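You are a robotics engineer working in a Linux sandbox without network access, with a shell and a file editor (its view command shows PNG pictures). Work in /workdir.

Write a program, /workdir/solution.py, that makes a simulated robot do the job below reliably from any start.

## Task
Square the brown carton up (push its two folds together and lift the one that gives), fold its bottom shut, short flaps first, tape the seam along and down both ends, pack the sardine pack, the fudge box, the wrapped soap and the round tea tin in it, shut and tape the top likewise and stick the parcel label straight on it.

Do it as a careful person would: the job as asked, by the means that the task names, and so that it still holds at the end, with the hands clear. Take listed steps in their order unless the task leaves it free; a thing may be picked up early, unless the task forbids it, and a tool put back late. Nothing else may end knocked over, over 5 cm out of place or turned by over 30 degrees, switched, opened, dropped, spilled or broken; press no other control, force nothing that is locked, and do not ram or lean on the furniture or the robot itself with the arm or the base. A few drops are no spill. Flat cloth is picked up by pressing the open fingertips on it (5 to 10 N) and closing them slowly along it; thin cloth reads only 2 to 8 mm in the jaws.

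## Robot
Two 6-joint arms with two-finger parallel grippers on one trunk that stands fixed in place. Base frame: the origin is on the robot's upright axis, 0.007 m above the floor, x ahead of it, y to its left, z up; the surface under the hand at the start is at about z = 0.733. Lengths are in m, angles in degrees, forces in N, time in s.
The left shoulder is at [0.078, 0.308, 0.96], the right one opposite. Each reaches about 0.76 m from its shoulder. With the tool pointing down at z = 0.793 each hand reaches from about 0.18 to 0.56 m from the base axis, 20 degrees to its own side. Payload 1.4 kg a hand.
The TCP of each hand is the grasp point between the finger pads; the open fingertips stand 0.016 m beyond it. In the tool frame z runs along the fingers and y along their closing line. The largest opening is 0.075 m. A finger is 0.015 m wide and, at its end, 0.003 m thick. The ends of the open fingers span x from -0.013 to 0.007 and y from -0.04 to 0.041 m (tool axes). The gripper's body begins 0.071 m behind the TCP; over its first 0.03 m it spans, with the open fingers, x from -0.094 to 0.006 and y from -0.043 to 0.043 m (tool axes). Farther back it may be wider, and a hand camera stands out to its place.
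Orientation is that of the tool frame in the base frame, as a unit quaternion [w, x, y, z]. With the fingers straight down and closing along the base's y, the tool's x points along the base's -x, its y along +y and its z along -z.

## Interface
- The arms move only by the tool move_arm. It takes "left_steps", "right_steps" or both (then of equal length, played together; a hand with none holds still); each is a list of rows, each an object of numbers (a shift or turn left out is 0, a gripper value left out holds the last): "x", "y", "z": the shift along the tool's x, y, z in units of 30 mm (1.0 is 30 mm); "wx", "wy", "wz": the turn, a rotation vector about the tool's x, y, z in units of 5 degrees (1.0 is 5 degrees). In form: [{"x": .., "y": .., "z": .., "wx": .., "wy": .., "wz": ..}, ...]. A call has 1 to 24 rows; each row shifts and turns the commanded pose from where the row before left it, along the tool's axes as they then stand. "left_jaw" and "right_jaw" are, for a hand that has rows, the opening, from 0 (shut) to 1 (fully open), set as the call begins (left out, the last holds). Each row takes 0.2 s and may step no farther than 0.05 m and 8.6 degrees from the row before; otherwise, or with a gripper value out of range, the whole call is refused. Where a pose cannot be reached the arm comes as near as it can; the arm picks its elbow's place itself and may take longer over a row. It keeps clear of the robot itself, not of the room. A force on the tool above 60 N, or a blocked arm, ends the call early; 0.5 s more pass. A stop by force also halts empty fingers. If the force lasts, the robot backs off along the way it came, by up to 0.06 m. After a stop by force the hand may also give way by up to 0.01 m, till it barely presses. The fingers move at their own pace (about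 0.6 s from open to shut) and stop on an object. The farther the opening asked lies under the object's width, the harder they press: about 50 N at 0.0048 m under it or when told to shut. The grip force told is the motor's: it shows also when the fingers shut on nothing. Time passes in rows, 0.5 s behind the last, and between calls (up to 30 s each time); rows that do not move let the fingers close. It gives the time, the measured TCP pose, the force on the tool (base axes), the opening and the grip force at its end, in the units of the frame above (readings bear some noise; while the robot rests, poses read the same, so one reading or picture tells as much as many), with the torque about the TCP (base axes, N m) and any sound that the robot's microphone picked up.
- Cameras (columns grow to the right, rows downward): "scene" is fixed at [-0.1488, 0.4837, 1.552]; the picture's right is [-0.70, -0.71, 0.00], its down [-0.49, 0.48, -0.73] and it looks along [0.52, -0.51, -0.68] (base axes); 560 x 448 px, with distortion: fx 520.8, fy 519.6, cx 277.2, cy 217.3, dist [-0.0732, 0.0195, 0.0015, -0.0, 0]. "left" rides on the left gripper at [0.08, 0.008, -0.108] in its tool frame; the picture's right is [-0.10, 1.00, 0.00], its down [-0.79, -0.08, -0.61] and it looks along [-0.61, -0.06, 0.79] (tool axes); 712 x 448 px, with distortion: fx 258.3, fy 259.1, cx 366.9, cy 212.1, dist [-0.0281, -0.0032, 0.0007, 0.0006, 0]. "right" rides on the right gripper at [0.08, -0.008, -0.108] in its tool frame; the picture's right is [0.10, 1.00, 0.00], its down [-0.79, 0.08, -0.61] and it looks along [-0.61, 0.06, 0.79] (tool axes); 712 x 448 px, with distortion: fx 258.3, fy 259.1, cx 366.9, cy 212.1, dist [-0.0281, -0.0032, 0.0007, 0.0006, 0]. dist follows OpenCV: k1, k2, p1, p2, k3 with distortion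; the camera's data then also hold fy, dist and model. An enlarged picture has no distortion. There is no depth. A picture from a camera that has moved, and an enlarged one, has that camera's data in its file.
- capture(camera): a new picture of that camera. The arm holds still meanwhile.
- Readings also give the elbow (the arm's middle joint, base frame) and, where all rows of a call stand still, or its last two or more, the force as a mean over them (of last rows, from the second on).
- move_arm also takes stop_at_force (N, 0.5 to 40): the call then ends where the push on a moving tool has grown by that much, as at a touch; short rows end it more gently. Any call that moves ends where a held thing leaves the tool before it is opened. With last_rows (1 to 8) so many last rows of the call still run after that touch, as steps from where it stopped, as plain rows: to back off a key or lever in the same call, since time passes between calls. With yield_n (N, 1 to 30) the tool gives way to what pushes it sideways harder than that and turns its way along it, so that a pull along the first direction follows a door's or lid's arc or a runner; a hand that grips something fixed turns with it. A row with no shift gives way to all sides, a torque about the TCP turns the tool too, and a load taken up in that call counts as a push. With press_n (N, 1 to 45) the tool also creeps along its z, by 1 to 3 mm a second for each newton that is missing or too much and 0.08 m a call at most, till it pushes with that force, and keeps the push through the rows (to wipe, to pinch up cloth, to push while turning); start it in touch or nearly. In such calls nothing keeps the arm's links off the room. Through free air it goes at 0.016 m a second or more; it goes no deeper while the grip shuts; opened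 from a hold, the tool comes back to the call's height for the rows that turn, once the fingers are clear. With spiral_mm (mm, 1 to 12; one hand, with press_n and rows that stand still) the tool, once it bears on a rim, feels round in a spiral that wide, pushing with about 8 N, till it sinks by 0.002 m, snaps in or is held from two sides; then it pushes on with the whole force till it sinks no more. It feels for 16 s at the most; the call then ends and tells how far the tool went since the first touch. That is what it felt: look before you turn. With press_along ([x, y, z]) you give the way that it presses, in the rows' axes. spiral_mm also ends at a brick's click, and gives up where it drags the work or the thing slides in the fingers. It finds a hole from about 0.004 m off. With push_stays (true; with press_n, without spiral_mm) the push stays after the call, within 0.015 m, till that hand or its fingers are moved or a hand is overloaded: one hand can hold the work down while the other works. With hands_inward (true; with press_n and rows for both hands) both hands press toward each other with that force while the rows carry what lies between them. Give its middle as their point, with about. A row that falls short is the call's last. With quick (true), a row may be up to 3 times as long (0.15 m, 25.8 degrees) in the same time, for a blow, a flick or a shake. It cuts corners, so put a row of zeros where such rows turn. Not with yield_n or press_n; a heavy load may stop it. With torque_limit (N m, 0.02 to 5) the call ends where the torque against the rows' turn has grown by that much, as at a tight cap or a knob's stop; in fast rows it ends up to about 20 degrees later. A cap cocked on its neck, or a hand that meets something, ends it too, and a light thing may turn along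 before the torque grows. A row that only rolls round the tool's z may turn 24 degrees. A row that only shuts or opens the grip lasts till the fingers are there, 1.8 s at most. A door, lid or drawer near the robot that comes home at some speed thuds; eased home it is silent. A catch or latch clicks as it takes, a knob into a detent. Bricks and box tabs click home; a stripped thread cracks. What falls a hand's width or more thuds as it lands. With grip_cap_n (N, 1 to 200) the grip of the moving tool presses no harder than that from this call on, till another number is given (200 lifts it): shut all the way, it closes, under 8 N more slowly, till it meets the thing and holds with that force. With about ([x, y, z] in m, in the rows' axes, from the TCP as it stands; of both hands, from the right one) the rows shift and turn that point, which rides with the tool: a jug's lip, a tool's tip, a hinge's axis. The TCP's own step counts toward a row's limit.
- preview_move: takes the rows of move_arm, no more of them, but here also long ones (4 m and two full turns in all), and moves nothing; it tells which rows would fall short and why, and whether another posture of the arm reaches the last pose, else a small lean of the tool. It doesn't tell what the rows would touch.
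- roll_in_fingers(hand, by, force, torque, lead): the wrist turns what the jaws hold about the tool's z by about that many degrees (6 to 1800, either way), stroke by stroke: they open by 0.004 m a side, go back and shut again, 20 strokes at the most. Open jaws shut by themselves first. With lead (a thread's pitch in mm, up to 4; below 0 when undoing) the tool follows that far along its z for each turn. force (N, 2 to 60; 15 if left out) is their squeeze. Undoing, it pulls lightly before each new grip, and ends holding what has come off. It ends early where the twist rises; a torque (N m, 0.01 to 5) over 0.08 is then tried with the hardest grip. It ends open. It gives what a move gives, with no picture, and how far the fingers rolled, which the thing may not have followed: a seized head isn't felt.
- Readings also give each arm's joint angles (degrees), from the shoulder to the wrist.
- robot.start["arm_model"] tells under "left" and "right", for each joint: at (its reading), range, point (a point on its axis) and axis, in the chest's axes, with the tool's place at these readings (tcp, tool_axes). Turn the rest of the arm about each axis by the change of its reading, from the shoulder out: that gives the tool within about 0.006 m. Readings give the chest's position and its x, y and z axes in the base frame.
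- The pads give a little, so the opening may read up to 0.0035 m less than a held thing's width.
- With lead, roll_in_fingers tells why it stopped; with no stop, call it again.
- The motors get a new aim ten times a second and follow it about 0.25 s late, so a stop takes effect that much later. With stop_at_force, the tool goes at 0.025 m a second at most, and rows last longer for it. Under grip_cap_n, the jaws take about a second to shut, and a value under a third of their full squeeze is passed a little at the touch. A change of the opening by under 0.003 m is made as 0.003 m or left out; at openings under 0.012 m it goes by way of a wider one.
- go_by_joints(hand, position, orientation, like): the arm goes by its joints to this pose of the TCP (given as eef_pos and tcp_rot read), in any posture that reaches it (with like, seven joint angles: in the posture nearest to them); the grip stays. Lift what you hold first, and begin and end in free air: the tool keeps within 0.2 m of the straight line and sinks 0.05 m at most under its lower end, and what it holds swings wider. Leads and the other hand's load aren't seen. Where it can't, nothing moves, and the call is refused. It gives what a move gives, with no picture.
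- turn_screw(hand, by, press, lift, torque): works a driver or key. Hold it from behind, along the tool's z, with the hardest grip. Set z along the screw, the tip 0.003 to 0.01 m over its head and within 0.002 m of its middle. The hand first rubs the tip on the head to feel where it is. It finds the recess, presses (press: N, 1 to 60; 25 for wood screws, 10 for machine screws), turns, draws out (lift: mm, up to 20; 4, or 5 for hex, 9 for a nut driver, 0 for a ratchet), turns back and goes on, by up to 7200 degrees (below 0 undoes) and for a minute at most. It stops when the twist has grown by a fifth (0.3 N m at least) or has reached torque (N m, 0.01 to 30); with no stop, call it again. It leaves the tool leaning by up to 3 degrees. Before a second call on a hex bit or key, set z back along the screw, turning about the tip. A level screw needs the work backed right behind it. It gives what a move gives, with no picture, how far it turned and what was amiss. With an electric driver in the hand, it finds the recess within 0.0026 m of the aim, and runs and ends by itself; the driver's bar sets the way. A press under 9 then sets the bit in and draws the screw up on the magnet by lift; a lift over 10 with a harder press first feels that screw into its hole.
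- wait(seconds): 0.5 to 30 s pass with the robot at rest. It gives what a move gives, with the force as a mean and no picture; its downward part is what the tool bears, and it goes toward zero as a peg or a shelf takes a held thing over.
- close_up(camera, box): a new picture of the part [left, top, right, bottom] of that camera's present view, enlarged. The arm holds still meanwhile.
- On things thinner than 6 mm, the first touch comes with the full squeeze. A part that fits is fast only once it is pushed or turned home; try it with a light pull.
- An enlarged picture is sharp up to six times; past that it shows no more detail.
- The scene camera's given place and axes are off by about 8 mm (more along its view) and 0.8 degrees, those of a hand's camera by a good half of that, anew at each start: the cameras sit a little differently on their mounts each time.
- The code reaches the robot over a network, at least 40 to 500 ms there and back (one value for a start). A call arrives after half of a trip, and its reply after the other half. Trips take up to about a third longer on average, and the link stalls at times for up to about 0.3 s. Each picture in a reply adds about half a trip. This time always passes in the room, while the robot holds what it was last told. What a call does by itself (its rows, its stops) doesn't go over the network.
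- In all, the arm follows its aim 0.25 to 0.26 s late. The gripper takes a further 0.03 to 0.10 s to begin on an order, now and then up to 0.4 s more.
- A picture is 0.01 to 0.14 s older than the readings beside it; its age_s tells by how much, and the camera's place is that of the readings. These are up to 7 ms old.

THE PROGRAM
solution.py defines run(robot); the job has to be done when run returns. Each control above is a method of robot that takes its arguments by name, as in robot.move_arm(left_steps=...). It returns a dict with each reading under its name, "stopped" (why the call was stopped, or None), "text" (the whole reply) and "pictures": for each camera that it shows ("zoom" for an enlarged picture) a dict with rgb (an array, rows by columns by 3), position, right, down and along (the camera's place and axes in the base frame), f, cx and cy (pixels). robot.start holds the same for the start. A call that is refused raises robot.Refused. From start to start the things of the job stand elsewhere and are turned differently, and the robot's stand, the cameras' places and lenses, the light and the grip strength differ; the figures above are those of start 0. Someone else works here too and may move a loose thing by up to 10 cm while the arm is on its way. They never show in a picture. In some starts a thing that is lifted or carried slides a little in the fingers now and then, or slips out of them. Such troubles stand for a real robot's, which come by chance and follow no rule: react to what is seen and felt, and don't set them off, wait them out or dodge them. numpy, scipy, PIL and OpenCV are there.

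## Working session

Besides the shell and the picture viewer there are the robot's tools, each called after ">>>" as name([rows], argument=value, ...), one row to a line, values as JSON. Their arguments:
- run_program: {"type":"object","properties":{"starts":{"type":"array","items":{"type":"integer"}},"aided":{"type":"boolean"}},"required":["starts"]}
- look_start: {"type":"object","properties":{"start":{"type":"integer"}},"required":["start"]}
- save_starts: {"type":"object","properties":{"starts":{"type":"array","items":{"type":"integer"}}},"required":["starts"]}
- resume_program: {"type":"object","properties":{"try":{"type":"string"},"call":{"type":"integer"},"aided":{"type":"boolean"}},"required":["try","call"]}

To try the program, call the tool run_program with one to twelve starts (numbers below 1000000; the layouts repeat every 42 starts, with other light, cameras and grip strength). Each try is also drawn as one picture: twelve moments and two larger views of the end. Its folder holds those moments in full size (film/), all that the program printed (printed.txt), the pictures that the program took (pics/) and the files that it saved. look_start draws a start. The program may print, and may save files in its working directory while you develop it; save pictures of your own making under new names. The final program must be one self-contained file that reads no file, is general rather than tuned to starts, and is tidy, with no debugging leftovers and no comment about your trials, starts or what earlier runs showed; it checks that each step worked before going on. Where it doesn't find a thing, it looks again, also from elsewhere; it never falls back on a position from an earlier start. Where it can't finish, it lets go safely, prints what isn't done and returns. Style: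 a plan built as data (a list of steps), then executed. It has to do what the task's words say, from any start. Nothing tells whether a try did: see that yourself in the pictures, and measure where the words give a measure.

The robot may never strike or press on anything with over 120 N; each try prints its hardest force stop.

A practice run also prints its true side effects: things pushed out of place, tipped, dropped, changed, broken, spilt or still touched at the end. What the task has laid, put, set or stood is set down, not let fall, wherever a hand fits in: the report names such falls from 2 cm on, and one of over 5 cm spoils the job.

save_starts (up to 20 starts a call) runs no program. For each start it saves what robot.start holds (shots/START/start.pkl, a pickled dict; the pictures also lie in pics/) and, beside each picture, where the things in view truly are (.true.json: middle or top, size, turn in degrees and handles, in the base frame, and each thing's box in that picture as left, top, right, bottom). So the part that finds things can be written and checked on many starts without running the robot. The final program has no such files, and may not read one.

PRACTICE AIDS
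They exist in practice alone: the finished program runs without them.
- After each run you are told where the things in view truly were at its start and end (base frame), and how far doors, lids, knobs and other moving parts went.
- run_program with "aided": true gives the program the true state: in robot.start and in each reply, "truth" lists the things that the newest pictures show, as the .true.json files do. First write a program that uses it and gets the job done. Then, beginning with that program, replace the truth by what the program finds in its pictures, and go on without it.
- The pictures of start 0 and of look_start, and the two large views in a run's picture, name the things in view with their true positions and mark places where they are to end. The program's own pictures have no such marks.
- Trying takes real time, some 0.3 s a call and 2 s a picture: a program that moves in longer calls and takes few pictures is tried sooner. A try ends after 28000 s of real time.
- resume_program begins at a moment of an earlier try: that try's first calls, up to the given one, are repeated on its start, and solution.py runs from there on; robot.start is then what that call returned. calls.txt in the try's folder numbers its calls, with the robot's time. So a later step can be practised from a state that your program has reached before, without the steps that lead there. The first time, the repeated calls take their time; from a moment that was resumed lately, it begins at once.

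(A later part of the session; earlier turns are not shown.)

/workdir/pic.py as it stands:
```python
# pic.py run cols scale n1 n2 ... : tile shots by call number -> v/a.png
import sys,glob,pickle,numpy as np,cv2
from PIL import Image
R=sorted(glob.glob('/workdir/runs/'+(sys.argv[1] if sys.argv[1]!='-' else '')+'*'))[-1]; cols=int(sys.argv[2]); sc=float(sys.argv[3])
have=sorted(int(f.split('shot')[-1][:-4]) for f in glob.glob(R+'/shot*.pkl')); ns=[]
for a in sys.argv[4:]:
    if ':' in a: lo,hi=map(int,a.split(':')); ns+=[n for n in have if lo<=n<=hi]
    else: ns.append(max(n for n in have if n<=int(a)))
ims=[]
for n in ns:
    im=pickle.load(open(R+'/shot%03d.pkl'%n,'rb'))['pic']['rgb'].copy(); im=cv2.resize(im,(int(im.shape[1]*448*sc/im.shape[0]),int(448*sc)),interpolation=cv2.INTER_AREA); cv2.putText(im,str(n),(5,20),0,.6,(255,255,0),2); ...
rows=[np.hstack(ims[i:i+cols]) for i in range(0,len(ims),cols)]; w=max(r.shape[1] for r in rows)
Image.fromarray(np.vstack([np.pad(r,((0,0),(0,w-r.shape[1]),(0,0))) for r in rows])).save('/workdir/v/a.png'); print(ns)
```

```bash
cd /workdir; cat p/packer.py p/survey.py p/models.py
```

```text
from taper import *

# ---------------------------------------------------------------- packing

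# How high the floor inside the carton lies. Where the goods go, in their order: how far towards an end, and how far away from the robot.
FLOOR, BERTHS = 0.0075, ((0.057, 0.044), (0.057, 0.046), (0.052, -0.016), (0.022, -0.016))

# The tint that the card gives to the light in there.
LIGHT_INSIDE = np.float32([0.08, 0.13])


class Packer(Taper):
    """Lays the goods side by side in the carton."""

    def watch_packed(self, free=SIDES):
        """Look at the carton. What is packed has gone with it."""
        carton = self.watch(free=free)
        self.things.update({name: thing._replace(pose=carton.pose @ thing.pose) for name, thing in self.packed.items()})
        return carton

    def look_inside(self, name):
        """Look down into the carton: note where the packed goods lie by now, and the named one if it shows there."""
        floor = ground(self.carton.pose, self.table + FLOOR)
        poses = viewpoints("right", floor[:3, 3], (0.36, 0.4), (80, 88))
        self.go("right", self.choose("right", [Stage(poses, OPEN, self.solids(), other=self.joints("left"))], stay=0.3).poses[0], OPEN)
        views, area = self.look(["right"]), np.repeat(floor[:2, 3], 2) + [-0.12, 0.12, -0.12, 0.12]
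        views[0].tones[..., :2] -= LIGHT_INSIDE
        for good in {*self.packed, name}:
            ways = [way._replace(form=self.things[good].form) for way in stances(good, self.table + FLOOR)]
            seen = search(good, views, ways, area, shape("carton", self.carton), lift=0.003, form=[0.02])
            peek("seen", self, good, views, seen)  #D
            if seen.score > SEEN and (np.abs(apply(inv(floor), seen.thing.pose[:3, 3])[:2]) < [LENGTH / 2, WIDTH / 2]).all():
                self.note_packed(good, seen.thing)

    def note_packed(self, name, thing):
        self.things[name], self.packed[name] = thing, thing._replace(pose=inv(self.carton.pose) @ thing.pose)

    def packing(self, name, half):
        """The errand of laying a good with these half sizes at the next berth, or else where there is room, or else on another good."""
        along, across = BERTHS[len(self.packed)]
        floor = ground(self.carton.pose, self.table + FLOOR) @ turn(Z, 180 * (self.carton.pose[0, 1] < 0))
        others = moved(inv(floor), [shape(other, self.things[other])[0] for other in self.packed])
        spots = grid(np.linspace(-0.063, 0.063, 19), (-0.023, -0.017, -0.011, 0.01, 0.028, 0.039, 0.045), [0])
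        spots = np.vstack([spots] + [other.pose[:3, 3] * [1, 1, 2] for other in others])
        costs = np.minimum(((np.abs(spots[:, 0]) - along) / 0.016) ** 2 + ((spots[:, 1] - across) / 0.007) ** 2, 2.5) + 2 * (spots[:, 2] > 0)
        rim = corners([Solid(pose(0.01 * Z), half * [1, 1, 0], None, GOODS[name][2])])
        reach = spots[:, None] + np.vstack([rim, rim * [0.5, 1, 1] * (half[0] > 0.03), rim * [1, 0, 1], grid([0], (-1, 0, 1), [1]) * [0, half[1] + 0.004, 0.01]])
        for other in others:
            costs += (spots[:, 2] == 0) * 4 * np.maximum(0, 1 - distance(reach, other).min(1) / 0.007) ** 2
        lean = 8 + 270 * spots[:, 1]
        goals = floor @ pose(spots + np.outer(half[2] + half[1] * np.radians(lean), Z), rot(X, lean))[costs < costs.min() + 2]
        fence = [Solid(plate.pose @ pose(0.03 * Y), plate.half + 0.03 * Y) for hinge, plate in carton_plates(self.carton).items() if "bottom" not in hinge]
        fence += [other._replace(half=other.half - 0.011) for other in moved(floor, others)]
        return Errand(name, *grips_on(half), np.r_[goals, goals @ turn(Z, 180)], np.tile(costs[costs < costs.min() + 2] - costs.min(), 2), HEIGHT + FLAP + 0.025, fence)

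    def pack(self, attempt, name):
        """Lay a good in the carton. One that is out of the right hand's reach is first brought nearer."""
        self.watch_packed()
        if attempt and not self.load["right"].name:
            self.look_inside(name)
        if name in self.packed:
            return self.forget_packed()
        if not self.load["right"].name:
            self.review()
            errand = self.packing(name, level_frames(name, self.things[name])[1])
            cost = self.pick_plan("right", errand)[0]
            log("   pack", name, cost)  #D
            if cost > FAIR:
                self.shift_aside(name, handy=5)
                self.step_back()
            self.take(errand, ["right"])
        half = level_frames(name, self.load["right"].thing._replace(pose=self.load["right"].grip @ self.load["right"].thing.pose))[1]
        for _ in range(3):
            carton, choice = self.carton, self.put_plan("right", self.packing(name, half))
            self.make_way(choice)
            self.come_to([choice], [None])
            self.check_held("right")
            if gap(self.watch_packed(free=()).pose, carton.pose)[0] < 0.01:
                break
        self.put("right", self.packing(name, half))
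        self.note_packed(name, self.things[name])
        self.look_inside(name)
        self.forget_packed()

    def forget_packed(self):
        self.things = {name: thing for name, thing in self.things.items() if name not in self.packed}
from planner import *

# ---------------------------------------------------------------- finding the things

BENCH = (0.12, 0.92, -0.95, 0.6)
SEEN = 0.3


class Surveyor(Planner):
    """Finds the things, and uses the flat carton to true up the arms and the cameras."""

    def __init__(self, robot):
        super().__init__(robot)
        self.home, self.free = {}, None

    def blockers(self, *but):
        return TRUNK[:1] + self.solids(*but)

    def look(self, cameras=CAMERAS, around=None):
        return [self.view(self.shoot(camera, around)) for camera in cameras]

    def calibration_poses(self, side, middle, count):
        """Postures that see the flat carton and between them tell most about the arm's trim."""
        poses = viewpoints(side, middle, (0.3, 0.38, 0.46), (40, 52, 64, 78))
        Q, margin = self.arms[side].inverse(poses)
        Q = Q[(margin > 10) & (np.abs(Q[:, 4]) < 1.2) & (poses[:, 2, 3] > self.table + 0.16) & (poses[:, 0, 3] > 0.15)]
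        Q = Q[self.cramp(side, Q, Stage(None, OPEN, self.solids(), other=self.joints(OTHER[side])), 0.05).max(-1) == 0]
        Q = Q[::len(Q) // 150 + 1]
        effects = np.array([trim_effect(Shot(side, None, {side: q}, None), self.trim) / np.repeat([0.002, 0.006], 3)[:, None] for q in Q])
        known, chosen = np.diag(TRIM_SPREAD ** -2), []
        for _ in range(count if len(Q) else 0):
            options = known + np.swapaxes(effects, 1, 2) @ effects
            n = np.argmax(np.linalg.slogdet(options)[1])
            known, effects[n] = options[n], 0
            chosen.append(Q[n])
        return chosen

    def solve_trim(self, shots):
        """Set the trim, the flat carton's pose and the table's height so that the shots agree. Gives the share that do."""
        carton, first_table = self.things["carton"], self.table
        for spans in ((45, 20, 12, 6, 4), (12, 6, 4)):
            solids, measures = shape("carton", carton), []
            for shot in shots:
                view = self.view(shot)
                view.doubt = np.linalg.cholesky(view.doubt @ view.doubt.T + np.diag(np.repeat([0.008, 0.02], 3) ** 2))
                result = fit([view], lambda _: solids, [0], [1], self.blockers("carton"), spans=spans)
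                peek("fit", "carton", [view], result.eyes, solids, result.match) if len(spans) == 3 else None  #D
                if result.match > 0.55 and result.count > 50:
                    firmness = result.grasp[0] + np.linalg.inv(view.doubt @ view.doubt.T)
                    measures.append((shot, inv(carton.pose) @ result.eyes[0], np.linalg.inv(firmness) + np.diag(np.repeat([0.001, 0.003], 3) ** 2)))
            if len(measures) < len(shots) / 2:
                return 0.0
            scales = [np.linalg.inv(np.linalg.cholesky(doubt)) for _, _, doubt in measures]

            def placed(v):
                return pose(carton.pose[:3, 3] + v[-4:-1], rot(Z, v[-1]) @ carton.pose[:3, :3])

            def misses(v):
                rows = np.array([S @ offset(trimmed_eye(shot, v), placed(v) @ eye) for S, (shot, eye, _) in zip(scales, measures)])
                return np.r_[v[:-4] / TRIM_SPREAD, (rows / (1 + (rows ** 2).sum(1, keepdims=True) / 12) ** 0.35).ravel()]

            solution = least_squares(misses, np.r_[self.trim, np.zeros(4)], x_scale=np.r_[TRIM_SPREAD, 0.01, 0.01, 0.01, 1], ftol=1e-3)
            self.set_trim(solution.x[:-4], np.linalg.inv(solution.jac[:, :-4].T @ solution.jac[:, :-4]))
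            self.table += solution.x[-2]
            self.things["carton"] = carton = carton._replace(pose=placed(solution.x))
        self.things["leaflet"] = Thing(pose((self.table - first_table) * Z) @ self.things["leaflet"].pose)
        log("trim", mm(self.trim), "table", mm(self.table), "chi", (solution.fun[len(TRIM_SPREAD):].reshape(-1, 6) ** 2).sum(1).round(), len(shots))  #D
        return ((solution.fun[len(TRIM_SPREAD):].reshape(-1, 6) ** 2).sum(1) < 12).sum() / len(shots)

    def overview(self, attempt):
        """Raise both hands, look over the bench, and give the three shots."""
        target = np.array([0.45, (-0.2, -0.35, -0.05)[attempt % 3], self.table])
        for side in SIDES:
            self.lookout(side, target, 0.55, 0.25 - 0.1 * (attempt % 2))
        shots = [self.shoot(camera) for camera in CAMERAS]
        for shot in shots:
            self.greys[shot.camera].append(View(shot.picture, pose(), None).grey)
        return shots

    def calibrate(self, attempt):
        self.set_trim(0 * TRIM_SPREAD, np.diag(TRIM_SPREAD ** 2))
        self.restart()
        self.things = {}
        shots = self.overview(attempt)
        views = [self.view(shot) for shot in shots]
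        seen = search("carton", views, stances("carton", self.table), BENCH, self.blockers(), lift=0.008)
        peek("seen", self, "carton", views, seen)  #D
        level, B = stances("carton", self.table)[0], seen.thing.pose
        carton = level._replace(pose=pose(B[:3, 3], rot(Z, heading(B[:3, 0])) @ level.pose[:3, :3]))
        around = corners(shape("carton", carton))
        stand = search_leaflet(views, around[:, 2].min(), around.mean(0), self.blockers())
        peek("seen", self, "leaflet", views, stand)  #D
        if min(seen.score, stand.score) < SEEN:
            raise Failed("the flat carton or its leaflet is not in sight")
        self.table, self.things = around[:, 2].min(), {"carton": carton, "leaflet": stand.thing}
        shots.append(self.shoot("scene", around))
        for side in SIDES:
            rest = self.arms[side].forward(self.aim[side])
            left = self.calibration_poses(side, around.mean(0), 8)
            while left:
                q = left.pop(int(np.argmin(np.linalg.norm(left - self.aim[side], axis=1))))
                self.go(side, self.arms[side].forward(q))
                shots.append(self.shoot(side))
                self.greys[side].append(View(shots[-1].picture, pose(), None).grey)
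            self.go(side, rest)
        shots += [self.shoot("scene", around), self.shoot("left")]
        if self.solve_trim(shots) < 0.75:
            raise Failed("the pictures of the flat carton disagree")
        self.aim = {side: self.aim[side] + self.arms[side].offsets for side in SIDES}
        self.survey([self.view(shot) for shot in shots])

    def survey(self, views):
        """Find all the things, and take the part of the table that they span as the room to work in."""
        self.things["leaflet"] = refit("leaflet", views, self.things["leaflet"], self.blockers("leaflet")).thing
        for name in ("feeder", "tape gun", *GOODS):
            seen = search(name, views[:3] + views[4::3], stances(name, self.table), BENCH, self.blockers(name))
            seen = refit(name, views, seen.thing, self.blockers(name), spans=(12, 6, 4))
            peek("seen", self, name, views, seen)  #D
            self.things[name] = seen.thing if seen.score > SEEN else self.hunt(name)
        self.home = dict(self.things)
        feet = corners([solid for solid in self.solids() if solid.colour])
        self.free = cv2.convexHull(feet[feet[:, 2] < self.table + 0.02, :2].astype(np.float32))[:, 0].astype(float)

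    def hunt(self, name):
        """Look for a thing all over the bench, from one place after another."""
        for y in (0.1, -0.6, -0.25, 0.35):
            side = SIDES[y < 0]
            self.lookout(side, np.array([0.42, y, self.table]), 0.4, -1)
            views = self.look((side, "scene"))
            seen = search(name, views, stances(name, self.table), BENCH, self.blockers(name))
            peek("seen", self, name, views, seen)  #D
            if seen.score > SEEN:
                return seen.thing
        raise Failed(f"the {name} is nowhere in sight")
from sight import *

# ---------------------------------------------------------------- the things' shapes

# A thing's form is the list of values that its shape takes besides its pose.
Thing = namedtuple("Thing", "pose form", defaults=((),))

# The carton's frame rides on its front wall: origin in the middle of the squared carton, x along the seam,
# z towards its top. Its form is the corner's angle and those of its eight flaps, inward from straight.
LENGTH, WIDTH, HEIGHT, FLAP, CARD = 0.244, 0.174, 0.101, 0.085, 0.004
WALLS = ("left", "back", "right", "front")
SHORT, LONG = WALLS[::2], WALLS[1::2]
ENDS = {"top": 1, "bottom": -1}
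HINGES = ["corner"] + [(wall, end) for end in ENDS for wall in WALLS]

# Colour, usual half sizes and number of sides.
GOODS = {"sardine pack": ("yellow", (0.052, 0.028, 0.0135), 4), "fudge box": ("purple", (0.05, 0.024, 0.018), 4),
         "wrapped soap": ("pink", (0.0385, 0.0245, 0.014), 4), "tea tin": ("green", (0.0255, 0.0255, 0.0195), 24)}

# The tape gun's frame: origin in the roller, x away from the handle, y towards the roll.
ROLL, HANDLE, GUN_MIDDLE, ROLLER = np.array([-0.1073, 0.0578, 0.002]), np.array([-0.23, 0.031, 0]), np.array([-0.115, 0.045, 0]), 0.013

# The label's frame: x from its free end towards the feeder's back.
LABEL, FEEDER_HEIGHT = (0.057, 0.038, 0.0003), 0.0745


def carton_plates(carton):
    """Walls and flaps, each with x along the crease, y outward and z away from the middle or the crease."""
    B, form = carton
    turns = rot(Z, np.array([-form[0], 0, 180 - form[0], 180]))
    along, across = (LENGTH - CARD) * X / 2, (WIDTH - CARD) * turns[2, :, 0] / 2
    walls = B @ pose(np.array([along, across, -along, -across]) + across - (WIDTH - CARD) * Y / 2, turns) @ pose(CARD / 2 * Y)
    halves, rims = np.tile([WIDTH - CARD, LENGTH - CARD], 2) / 2, np.tile([HEIGHT / 2 - 0.0035, HEIGHT / 2], 2)
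    plates = {wall: Solid(W, (half, CARD / 2, rim), "card") for wall, W, half, rim in zip(WALLS, walls, halves, rims)}
    for (end, s), angles in zip(ENDS.items(), np.reshape(form[1:], (2, 4))):
        poses = walls @ np.diag([s, 1, s, 1]) @ pose(rims[:, None] * Z, rot(X, angles)) @ pose(FLAP / 2 * Z)
        plates.update({(wall, end): Solid(F, (half - 0.002, CARD / 2, FLAP / 2), "card") for wall, F, half in zip(WALLS, poses, halves)})
    return plates


def angle(carton, hinge):
    return carton.form[HINGES.index(hinge)]


def flap_angles(carton, walls, end):
    return np.array([angle(carton, (wall, end)) for wall in walls])


def bent(carton, angles):
    """The carton with other angles at some hinges."""
    return carton._replace(form=np.array([angles.get(hinge, now) for hinge, now in zip(HINGES, carton.form)], float))


def shape(name, thing):
    """The solids that make up a thing."""
    if name == "carton":
        return list(carton_plates(thing).values())
    if name in GOODS:
        colour, half, sides = GOODS[name]
        return [Solid(thing.pose @ pose((thing.form[0] - 1) * half[2] * Z), np.multiply(half, thing.form[0]), colour, sides)]
    return moved(thing.pose, {
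        "tape gun": [Solid(pose(ROLL), (0.053, 0.053, 0.024), "orange", 24), Solid(pose(ROLL), (0.0355, 0.0355, 0.026), "blue", 24),
                     Solid(pose(HANDLE), (0.0635, 0.011, 0.014), "blue"), Solid(pose([-0.022, 0.008, 0]), (0.035, 0.018, 0.027))],
        "feeder": [Solid(pose(), LABEL, "white"), Solid(pose([0.0305, 0, -0.038]), (0.053, 0.059, 0.0365), "dark")],
        "label": [Solid(pose(), LABEL, "white")],
        "leaflet": [Solid(turn(Y, 29.5) @ pose(0.152 * Z), (0.001, 0.212, 0.152), "white"),
                    Solid(turn(Y, 29.5) @ pose([0.045, 0, 0.14]), (0.04, 0.19, 0.13))]}[name])


def stances(name, table):
    """The ways in which a thing may lie on the table, at the base frame's axis."""
    if name == "carton":
        return [Thing(pose((table + (WIDTH + CARD) / 2) * Z, rot(X, 90)), np.array([2.0] + [0] * 8))]
    if name in GOODS:
        half = GOODS[name][1]
        return [Thing(pose((table + half[k]) * Z, R), np.ones(1)) for k, R in ((2, np.eye(3)), (1, rot(X, 90)), (0, rot(Y, 90)))]
    return [Thing(pose((table + {"tape gun": 0.029, "feeder": FEEDER_HEIGHT, "leaflet": -0.007}[name]) * Z))]


Sighting = namedtuple("Sighting", "thing score spread fit")


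def refit(name, views, thing, blockers=(), shift=0.015, twist=6.0, lift=0.001, tilt=0.2, form=None, **options):
    """Fit a thing to the views, starting from where it is thought to be."""
    def placed(v):
        return Thing(pose(thing.pose[:3, 3] + v[:3], expm(np.radians(v[3:6])) @ thing.pose[:3, :3]), v[6:])

    form = np.full(len(thing.form), 0.05) if form is None else form
    spacing = {"carton": 0.012, "leaflet": 0.025}.get(name, 0.006)
    result = fit(views, lambda v: shape(name, placed(v)), np.r_[np.zeros(6), thing.form],
                 np.r_[shift, shift, lift, tilt, tilt, twist, form], blockers, spacing, **options)
    found = placed(result.values)
    score = result.match * min(1, result.count / 30) * min(1, coverage(views, result.eyes, shape(name, found), blockers) / 0.7)
    return Sighting(found, score, result.spread, result)


def search(name, views, ways, area, blockers=(), **options):
    """The best sighting of a thing anywhere in the area."""
    yaws = np.arange(0, 180, 15) if name in GOODS else np.arange(-50, 51, 10) if name == "feeder" else np.arange(0, 360, 10)
    found = []
    for rank, way in enumerate(ways):
        for place in likely_places(views, shape(name, way), area, yaws, 2 if rank else 4):
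            seen = refit(name, views, way._replace(pose=place @ way.pose), blockers, **{"twist": 10, **options})
            found.append((seen.score - 0.08 * (rank > 0), seen))
    return max(found, key=lambda f: f[0])[1]


def search_leaflet(views, table, behind, blockers):
    """The best sighting of the leaflet's stand, which faces the robot from behind the given point."""
    way = stances("leaflet", table)[0].pose
    places = [pose([behind[0] + x, behind[1] + y, 0], rot(Z, yaw)) for x, y, yaw in grid((0.15, 0.23, 0.31, 0.39), (-0.1, 0, 0.1), (-16, 0, 16))]
    return max((refit("leaflet", views, Thing(place @ way), blockers, 0.05, 12, 0.004, spans=(45, 20, 10, 5)) for place in places),
               key=lambda seen: seen.score)
```

```bash
cd /workdir; python3 pic.py 083 3 0.9 1118 1125 1126 1128 1129 1131 1132 1135 1136
```

```text
[1118, 1125, 1126, 1128, 1129, 1131, 1132, 1135, 1136]
```

View /workdir/v/a.png

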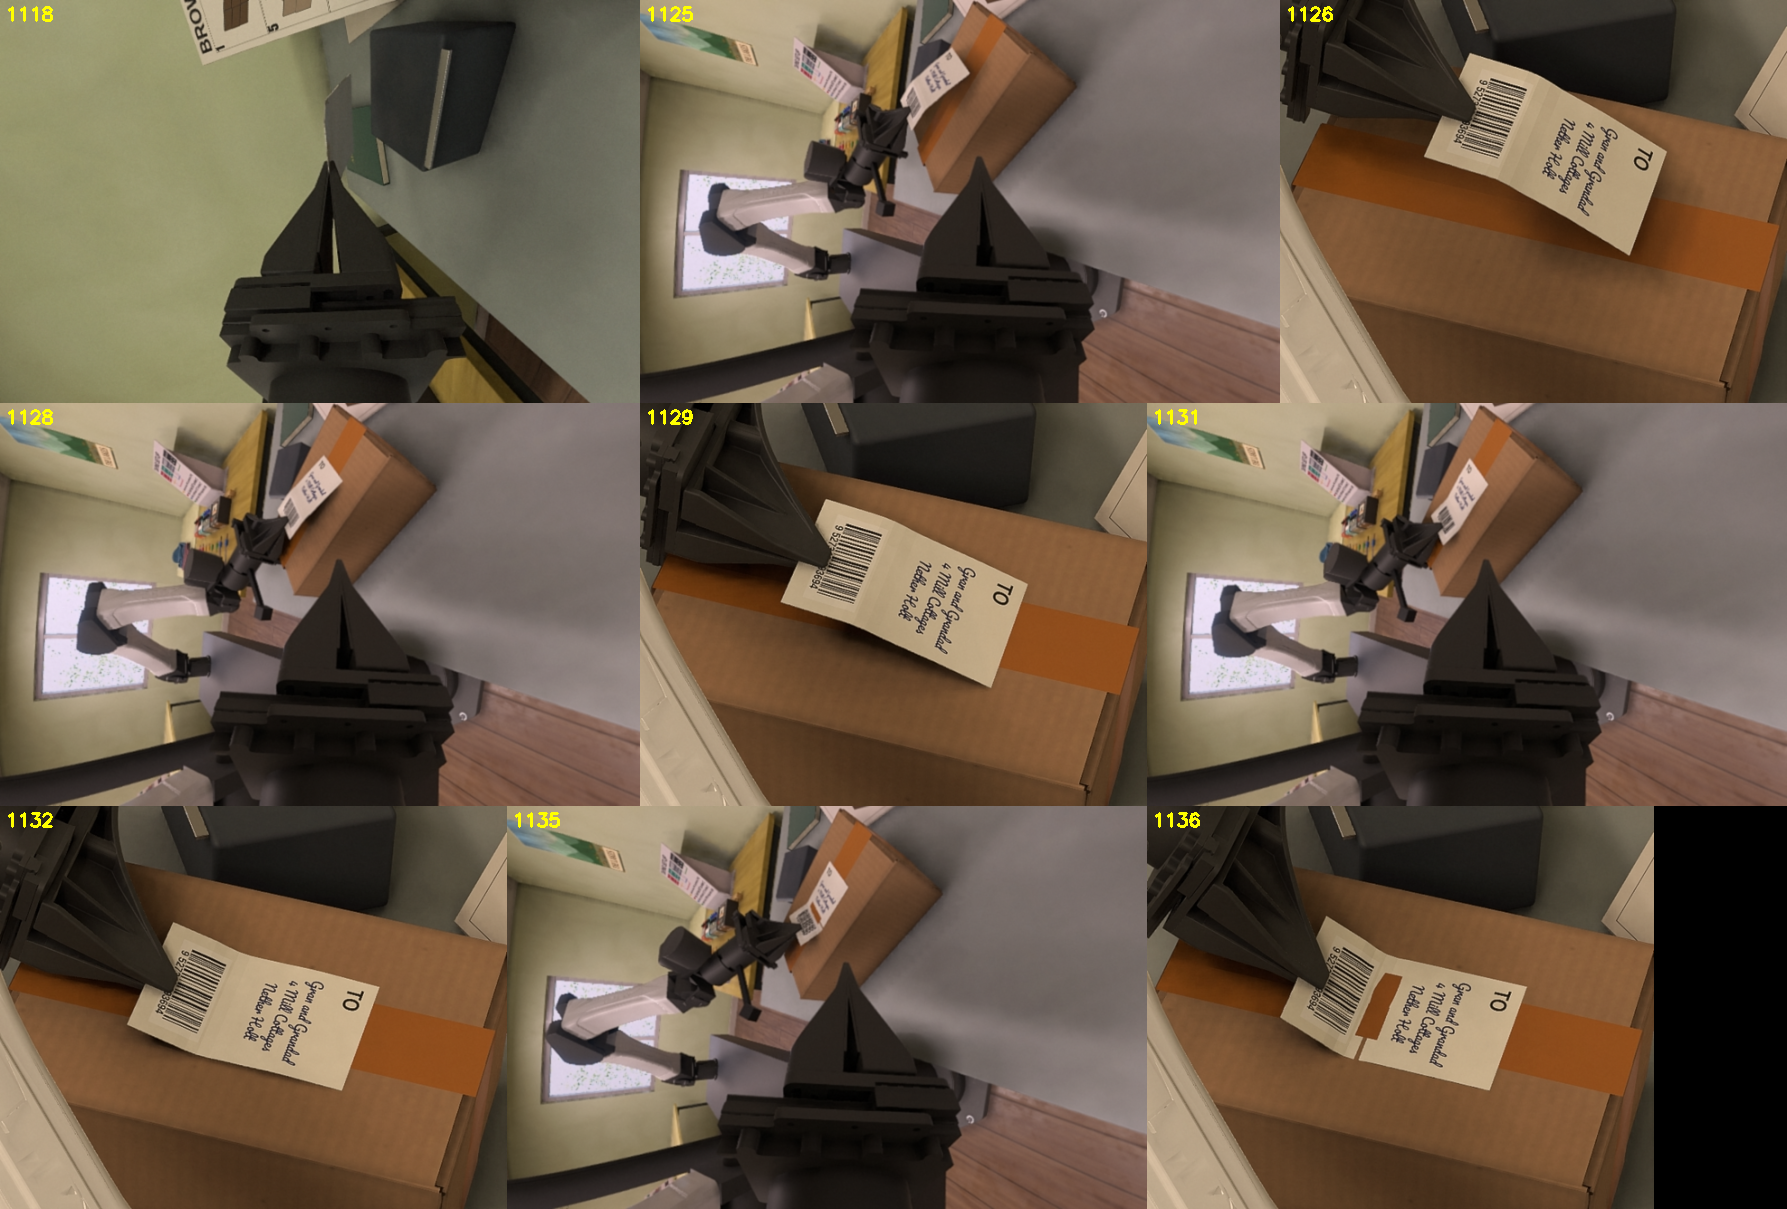

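```bash
cd /workdir; cat p/sight.py
```

```text
from arms import *

# ---------------------------------------------------------------- seeing

# Hue, its tolerance, and the least and the greatest saturation, in log colour ratios against the picture's grey.
COLOURS = {"card": (54, 27, 0.17, 0.68), "tape": (52, 22, 0.55, 1.5), "yellow": (81, 13, 0.65, 3.0),
           "orange": (61, 15, 0.55, 2.0), "blue": (-136, 22, 0.3, 2.0), "purple": (-57, 20, 0.18, 2.0),
           "pink": (-13, 24, 0.2, 0.9), "green": (138, 20, 0.25, 2.0)}


def prism(sides):
    """Face normals, the ends of the edges and the faces beside them, for a prism round the unit cylinder."""
    ring = rot(Z, np.arange(sides) * 360 / sides)
    tips = ring @ [1, math.tan(math.pi / sides), 0]
    edges = [((tips[i] - Z, tips[i] + Z), (i, (i + 1) % sides)) for i in range(sides)]
    edges += [((tips[i - 1] + s * Z, tips[i] + s * Z), (i, sides + (s < 0))) for i in range(sides) for s in (1, -1)]
    return np.vstack([ring @ X, Z, -Z]), np.array([e[0] for e in edges]), np.array([e[1] for e in edges])


PRISMS = {sides: prism(sides) for sides in (4, 24)}


def cast(eye, rays, solids):
    """For each ray: how many of its lengths off it meets a solid, and that face's normal."""
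    depth, normal = np.full(len(rays), 1e3), np.zeros((len(rays), 3))
    for solid in solids:
        faces = PRISMS[solid.sides][0] / solid.half @ solid.pose[:3, :3].T
        slope = rays @ faces.T + 1e-9
        t = (1 - faces @ (eye - solid.pose[:3, 3])) / slope
        entry = np.where(slope < 0, t, -1)
        first = entry.max(1)
        hit = (first > 0) & (first < np.where(slope > 0, t, 1e3).min(1)) & (first < depth)
        depth[hit], normal[hit] = first[hit], unit(faces)[entry[hit].argmax(1)]
    return depth, normal


class View:
    """A picture without distortion, its camera's pose, and the nudges by which that pose may be off."""

    def __init__(self, picture, eye, doubt, lumps=(), grey=None):
        self.eye, self.doubt, self.shares = eye, doubt, {}
        self.focal = np.array([picture["f"], picture.get("fy", picture["f"])])
        self.middle = np.array([picture["cx"], picture["cy"]])
        self.rgb = np.ascontiguousarray(picture["rgb"])
        self.clear = np.pad(np.ones(np.array(self.rgb.shape[:2]) - 6, np.float32), 3)
        if picture.get("dist") is not None:
            lens = np.vstack([np.c_[np.diag(self.focal), self.middle], Z])
            self.rgb, self.clear = (cv2.undistort(a, lens, np.array(picture["dist"], float)) for a in (self.rgb, self.clear))
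        logs = np.log(cv2.GaussianBlur(self.rgb.astype(np.float32), (0, 0), 0.8) + 6)
        self.tones = logs @ np.float32([[1, 0, 1 / 3], [-1, 1, 1 / 3], [0, -1, 1 / 3]])
        self.grey = self.find_grey() if grey is None else grey
        self.tones -= np.float32([*self.grey, np.median(self.tones[::4, ::4, 2])])
        self.slopes = [cv2.Sobel(self.tones, -1, *way, scale=1 / 8) for way in ((1, 0), (0, 1))]
        ring = (rot(Z, np.arange(0, 360, 30)) @ X)
        for centres, radii in lumps:
            ahead = apply(inv(eye), centres)[:, 2] > radii + 0.005
            if ahead.any():
                across = axes(centres[ahead] - eye[:3, 3], eye[:3, 0] + 0.01 * eye[:3, 1])
                rim = centres[ahead, None] + radii[ahead, None, None] * (ring @ np.swapaxes(across, 1, 2))
                cv2.fillConvexPoly(self.clear, cv2.convexHull(self.project(rim.reshape(-1, 3)).astype(np.int32)), 0)

    def find_grey(self):
        tones = self.tones[::4, ::4].reshape(-1, 3)
        tints, grey = tones[tones[:, 2] > 3.2, :2], np.array([0.03, 0.08])
        for width in (0.12, 0.1, 0.08, 0.07, 0.06, 0.06):
            weight = np.exp(-((tints - grey) ** 2).sum(1) / (2 * width ** 2)) + 1e-12
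            grey = weight @ tints / weight.sum()
        return grey

    def share(self, colour):
        """How well each pixel goes with a colour, from 0 to 1."""
        if colour not in self.shares:
            a, b, light = cv2.split(self.tones)
            depth = np.hypot(a, b) + 1e-3
            if colour == "white":
                share = np.clip((light - 0.15) / 0.25, 0, 1) * np.exp(-(depth / 0.2) ** 4)
            elif colour == "dark":
                share = np.clip((-0.25 - light) / 0.3, 0, 1) * np.exp(-(depth / 0.4) ** 4)
            else:
                hue, width, least, most = COLOURS[colour]
                off = wrap(np.degrees(np.arctan2(b, a)) - hue) / width
                share = np.exp(-off ** 4 - 0.7 * (least / depth) ** 4 - 0.7 * (depth / most) ** 8)
            self.shares[colour] = share.astype(np.float32)
        return self.shares[colour]

    def project(self, points, eye=None):
        local = apply(inv(self.eye if eye is None else eye), points)
        return local[..., :2] / np.maximum(local[..., 2:], 0.01) * self.focal + self.middle

    def rays(self, pixels, eye=None):
        flat = (pixels - self.middle) / self.focal
        return np.c_[flat, np.ones(len(flat))] @ (self.eye if eye is None else eye)[:3, :3].T


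def sample(image, pixels):
    """The image's values at a table of pixel places; 0 outside it."""
    return cv2.remap(image, np.clip(pixels, -9, 9999).astype(np.float32), None, cv2.INTER_LINEAR)


def outline(view, eye, solids, blockers, spacing):
    """Points on the solids' edges in sight: place, solid, outward way in the picture, and whether the rest lies behind."""
    found = []
    for n, solid in enumerate(solids):
        normals, ends, beside = PRISMS[solid.sides]
        facing = (normals @ (apply(inv(solid.pose), eye[:3, 3]) / solid.half) > 1)[beside].sum(1)
        sharp = (facing == 2) & (min(solid.half) > 0.004) & ((solid.sides == 4) | (beside[:, 1] >= solid.sides))
        pick = np.flatnonzero((facing == 1) | sharp)
        a, b = np.swapaxes(apply(solid.pose, ends[pick] * solid.half), 0, 1)
        counts = np.maximum(np.linalg.norm(b - a, axis=1) / spacing + 0.3, solid.sides > 4).astype(int)
        if solid.colour and counts.any():
            edge = np.repeat(np.arange(len(pick)), counts)
            along = np.concatenate([(np.arange(c) + 0.5) / max(c, 1) for c in counts])[:, None]
            found.append(np.c_[a[edge] + along * (b - a)[edge], unit(b - a)[edge], np.full(len(edge), n), sharp[pick][edge]])
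    found = np.concatenate(found + [np.zeros((0, 8))])
    points, owner, inner = found[:, :3], found[:, 6].astype(int), found[:, 7] > 0
    pixels = view.project(points, eye)
    way = unit(view.project(points + 1e-3 * found[:, 3:6], eye) - pixels)[:, ::-1] * [1, -1]
    middles = np.array([s.pose[:3, 3] for s in solids])[owner]
    way *= np.sign((way * (pixels - view.project(0.99 * points + 0.01 * middles, eye))).sum(1))[:, None]
    rays = points - eye[:3, 3]
    seen = (apply(inv(eye), points)[:, 2] > 0.05) & (cast(eye[:3, 3], unit(rays), solids + blockers)[0] > np.linalg.norm(rays, axis=1) - 0.0015)
    if len(points):
        seen &= sample(view.clear, pixels[:, None] + np.array([[-4], [0], [4]]) * way[:, None]).min(1) > 0.9
    points, owner, inner, pixels, way = (a[seen] for a in (points, owner, inner, pixels, way))
    step = way * np.maximum(1.5, view.focal[0] * 0.003 / np.linalg.norm(points - eye[:3, 3], axis=1))[:, None]
    beyond = view.rays(pixels + step, eye)
    depth, normal = cast(eye[:3, 3], beyond, [s for s in solids if s.colour])
    alike = (normal * cast(eye[:3, 3], view.rays(pixels - step, eye), solids)[1]).sum(1) > 0.93
    flush = alike & (np.abs(((eye[:3, 3] + depth[:, None] * beyond - points) * normal).sum(1)) < 0.002)
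    return points[~flush], owner[~flush], way[~flush], (inner | (depth < 10))[~flush]


def edges_near(view, pixels, way, inner, colours, span):
    """The four likeliest edges across each point: how many pixels off they lie, and how likely they are."""
    steps = np.arange(-span - 4, span + 5)
    line = pixels[:, None] + steps[:, None] * way[:, None]
    side = (way[:, ::-1] * [1, -1])[:, None]
    gx, gy = (sum(sample(g, line + k * side) for k in (-2.5, 0, 2.5)) / 3 for g in view.slopes)
    across = np.linalg.norm(gx * way[:, None, :1] + gy * way[:, None, 1:], axis=2)
    along = np.linalg.norm(gx * side[..., :1] + gy * side[..., 1:], axis=2)
    share = np.zeros_like(across)
    for colour in set(colours):
        share[colours == colour] = sample(view.share(colour), line[colours == colour])
    inside, outside = np.maximum(share[:, :-8], share[:, 2:-6]), np.minimum(share[:, 8:], share[:, 6:-2])
    before, at, after = across[:, 3:-5], across[:, 4:-4], across[:, 5:-3]
    crisp = np.maximum(at - 1.5 * along[:, 4:-4] - 0.004, 0)
    weight = crisp / (crisp + 0.012) * ((at > before) & (at >= after)) * sample(view.clear, line[:, 4:-4])
    weight *= np.where(inner[:, None], 0.7 * np.maximum(inside, outside) * (0.5 + 0.5 * np.minimum(inside, outside)),
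                       (0.1 + 0.9 * inside) * (1 - 0.6 * outside))
    place = steps[4:-4] + np.clip(0.5 * (after - before) / np.maximum(2 * at - before - after, 1e-6), -0.5, 0.5)
    best = np.argsort(-weight * (1 - 0.3 * np.abs(steps[4:-4]) / span), axis=1)[:, :4]
    return np.take_along_axis(place, best, 1), np.take_along_axis(weight, best, 1)


Fit = namedtuple("Fit", "values spread match count eyes grasp proof")


def fit(views, build, guess, spread, blockers=(), spacing=0.012, spans=(30, 12, 6, 4)):
    """Set the values of a model, build(values) -> solids, so that its edges lie on those in the views.

    Gives the values, their spread, the share of the edge points that were found, their number,
    the cameras' poses as corrected, for each camera how firmly its picture fixes that pose,
    and for each solid by how much its edges that were found outweigh those that were not."""
    guess, spread, size = np.array(guess, float), np.array(spread, float), len(guess)
    z, chance = np.zeros(size + 6 * len(views)), np.random.default_rng(0)
    own = [slice(size + 6 * k, size + 6 * k + 6) for k in range(len(views))]
    for span in spans:
        values = guess + spread * z[:size]
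        solids = build(values)
        shapes = np.array([[s.pose[:3] * [*s.half, 1] for s in model]
                           for model in [solids] + [build(values + 0.01 * step) for step in np.diag(spread)]])
        back = np.linalg.inv(shapes[0, :, :, :3])
        rows = []
        for view, part in zip(views, own):
            eye = view.eye @ nudge(view.doubt @ z[part])
            points, owner, way, inner = outline(view, eye, solids, list(blockers), spacing)
            if len(points):
                pixels, J = view.project(points, eye), np.zeros((len(points), len(z)))
                local = np.c_[np.einsum("nij,nj->ni", back[owner], points - shapes[0, owner, :, 3]), np.ones(len(points))]
                J[:, :size] = 100 * ((view.project(np.einsum("pnij,nj->pni", shapes[1:, owner], local), eye) - pixels) * way).sum(2).T
                J[:, part] = np.transpose([100 * ((view.project(points, eye @ nudge(0.01 * v)) - pixels) * way).sum(1) for v in view.doubt.T])
                colours = np.array([s.colour or "" for s in solids])[owner]
                grain = np.hypot(0.7, 0.001 * view.focal[0] / apply(inv(eye), points)[:, 2])
                rows.append((J, *edges_near(view, pixels, way, inner, colours, int(span * max(1, np.median(grain)))), grain, inner, owner))
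        if not rows:
            return Fit(guess, spread, 0.0, 0, [view.eye for view in views], [np.zeros((6, 6))] * len(views), np.zeros(len(solids)))
        J, place, weight, grain, inner, owner = (np.concatenate(column) for column in zip(*rows))
        J, place = J / grain[:, None], place / grain[:, None]
        tries = 1 if span < 10 else 16
        steps = chance.normal(size=(tries, len(z))) * np.minimum(1, 0.3 * span / (np.abs(J).max(0) + 1e-9))
        steps[:2] = 0
        widest = span * np.resize([0.4, 0.15], tries)[:, None]
        for level in np.linspace(1, 0, 4 + span // 3):
            width = 1.2 * np.maximum(widest / 1.2, 1) ** level
            miss = place - (steps @ J.T)[..., None]
            belief = weight * np.exp(-0.5 * (miss / width[..., None]) ** 2)
            total = belief.sum(2) + 1e-9
            trust = 0.25 * total / (total + 0.15) / width ** 2
            H = (J.T * trust[:, None]) @ J + np.eye(len(z))
            pull = (trust * (belief * miss).sum(2) / total) @ J - z - steps
            steps = steps + np.linalg.solve(H, pull[..., None])[..., 0]
        hit = (weight * np.exp(-0.5 * ((place - (steps @ J.T)[..., None]) / 2) ** 2)).max(2)
        best = np.argmax(hit.sum(1) - ((z + steps) ** 2).sum(1))
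        z = z + steps[best]
    grasp = [np.linalg.inv(v.doubt).T @ (H[best, p, p] - np.eye(6)) @ np.linalg.inv(v.doubt) for v, p in zip(views, own)]
    return Fit(guess + spread * z[:size], spread * np.sqrt(np.diag(np.linalg.inv(H[best]))[:size]),
               hit[best].sum() / (1 - 0.6 * inner).sum(), len(J), [v.eye @ nudge(v.doubt @ z[p]) for v, p in zip(views, own)], grasp,
               np.bincount(owner, hit[best] - 0.35 * (1 - 0.6 * inner), len(solids)))


def likely_places(views, solids, area, yaws, count):
    """The shifts and turns on the table that best cover the solids' colours; area is (x0, x1, y0, y1)."""
    cell, chance = 0.01, np.random.default_rng(0)
    solids = [solid for solid in solids if solid.colour]
    sizes = np.array([np.prod(np.sort(solid.half)[1:]) ** 0.5 for solid in solids])
    probes = []
    for solid in (solids[n] for n in chance.choice(len(solids), 60, p=sizes / sizes.sum())):
        probes.append((apply(solid.pose, chance.uniform(-0.85, 0.85, 3) * solid.half), solid.colour, 1.0))
        ray = probes[-1][0] + np.outer(np.arange(0, 0.6, 0.004), rot(Z, chance.uniform(0, 360)) @ X)
        probes.append((ray[np.argmax(np.min([distance(ray, s) for s in solids], 0) > 0.025)], solid.colour, -0.7))
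    rim = int(np.abs([p[:2] for p, _, _ in probes]).max() * 1.42 / cell) + 2
    xs, ys = (np.arange(low - rim * cell, high + rim * cell, cell) for low, high in (area[:2], area[2:]))
    layers, scores = {}, np.zeros((len(yaws), len(xs) - 2 * rim, len(ys) - 2 * rim), np.float32)
    for point, colour, weight in probes:
        key = colour, round(point[2] / 0.02) * 0.02
        if key not in layers:
            cells = np.stack(np.broadcast_arrays(xs[:, None], ys, key[1]), -1)
            seen = [(sample(v.clear, pixels), sample(v.share(colour), pixels)) for v in views for pixels in [v.project(cells)]]
            layers[key] = sum(clear * share for clear, share in seen) / (0.5 + sum(clear for clear, _ in seen))
        for score, (i, j) in zip(scores, np.round((rot(Z, yaws) @ point)[:, :2] / cell).astype(int) + rim):
            score += weight * layers[key][i:i + score.shape[0], j:j + score.shape[1]]
    places = []
    for _ in range(count):
        k, i, j = np.unravel_index(scores.argmax(), scores.shape)
        places.append(pose([xs[i + rim], ys[j + rim], 0], rot(Z, yaws[k])))
        scores[np.abs(wrap(yaws - yaws[k])) < 25, max(0, i - 4):i + 5, max(0, j - 4):j + 5] = -99
    return places


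def coverage(views, eyes, solids, blockers):
    """How well the solids' faces in sight show their colours, from 0 to 1."""
    total, count = 0.0, 1.0
    for solid in solids:
        points = apply(solid.pose, grid(*[(-0.6, 0, 0.6) if h > 0.004 else [0] for h in solid.half]) * solid.half)
        others = [s for s in solids if s is not solid] + list(blockers)
        for view, eye in zip(views, eyes) if solid.colour else ():
            pixels, rays = view.project(points, eye)[None], points - eye[:3, 3]
            seen = sample(view.clear, pixels)[0] * (cast(eye[:3, 3], rays, others)[0] >= cast(eye[:3, 3], rays, [solid])[0])
            total, count = total + seen @ sample(view.share(solid.colour), pixels)[0], count + seen.sum()
    return total / count
```

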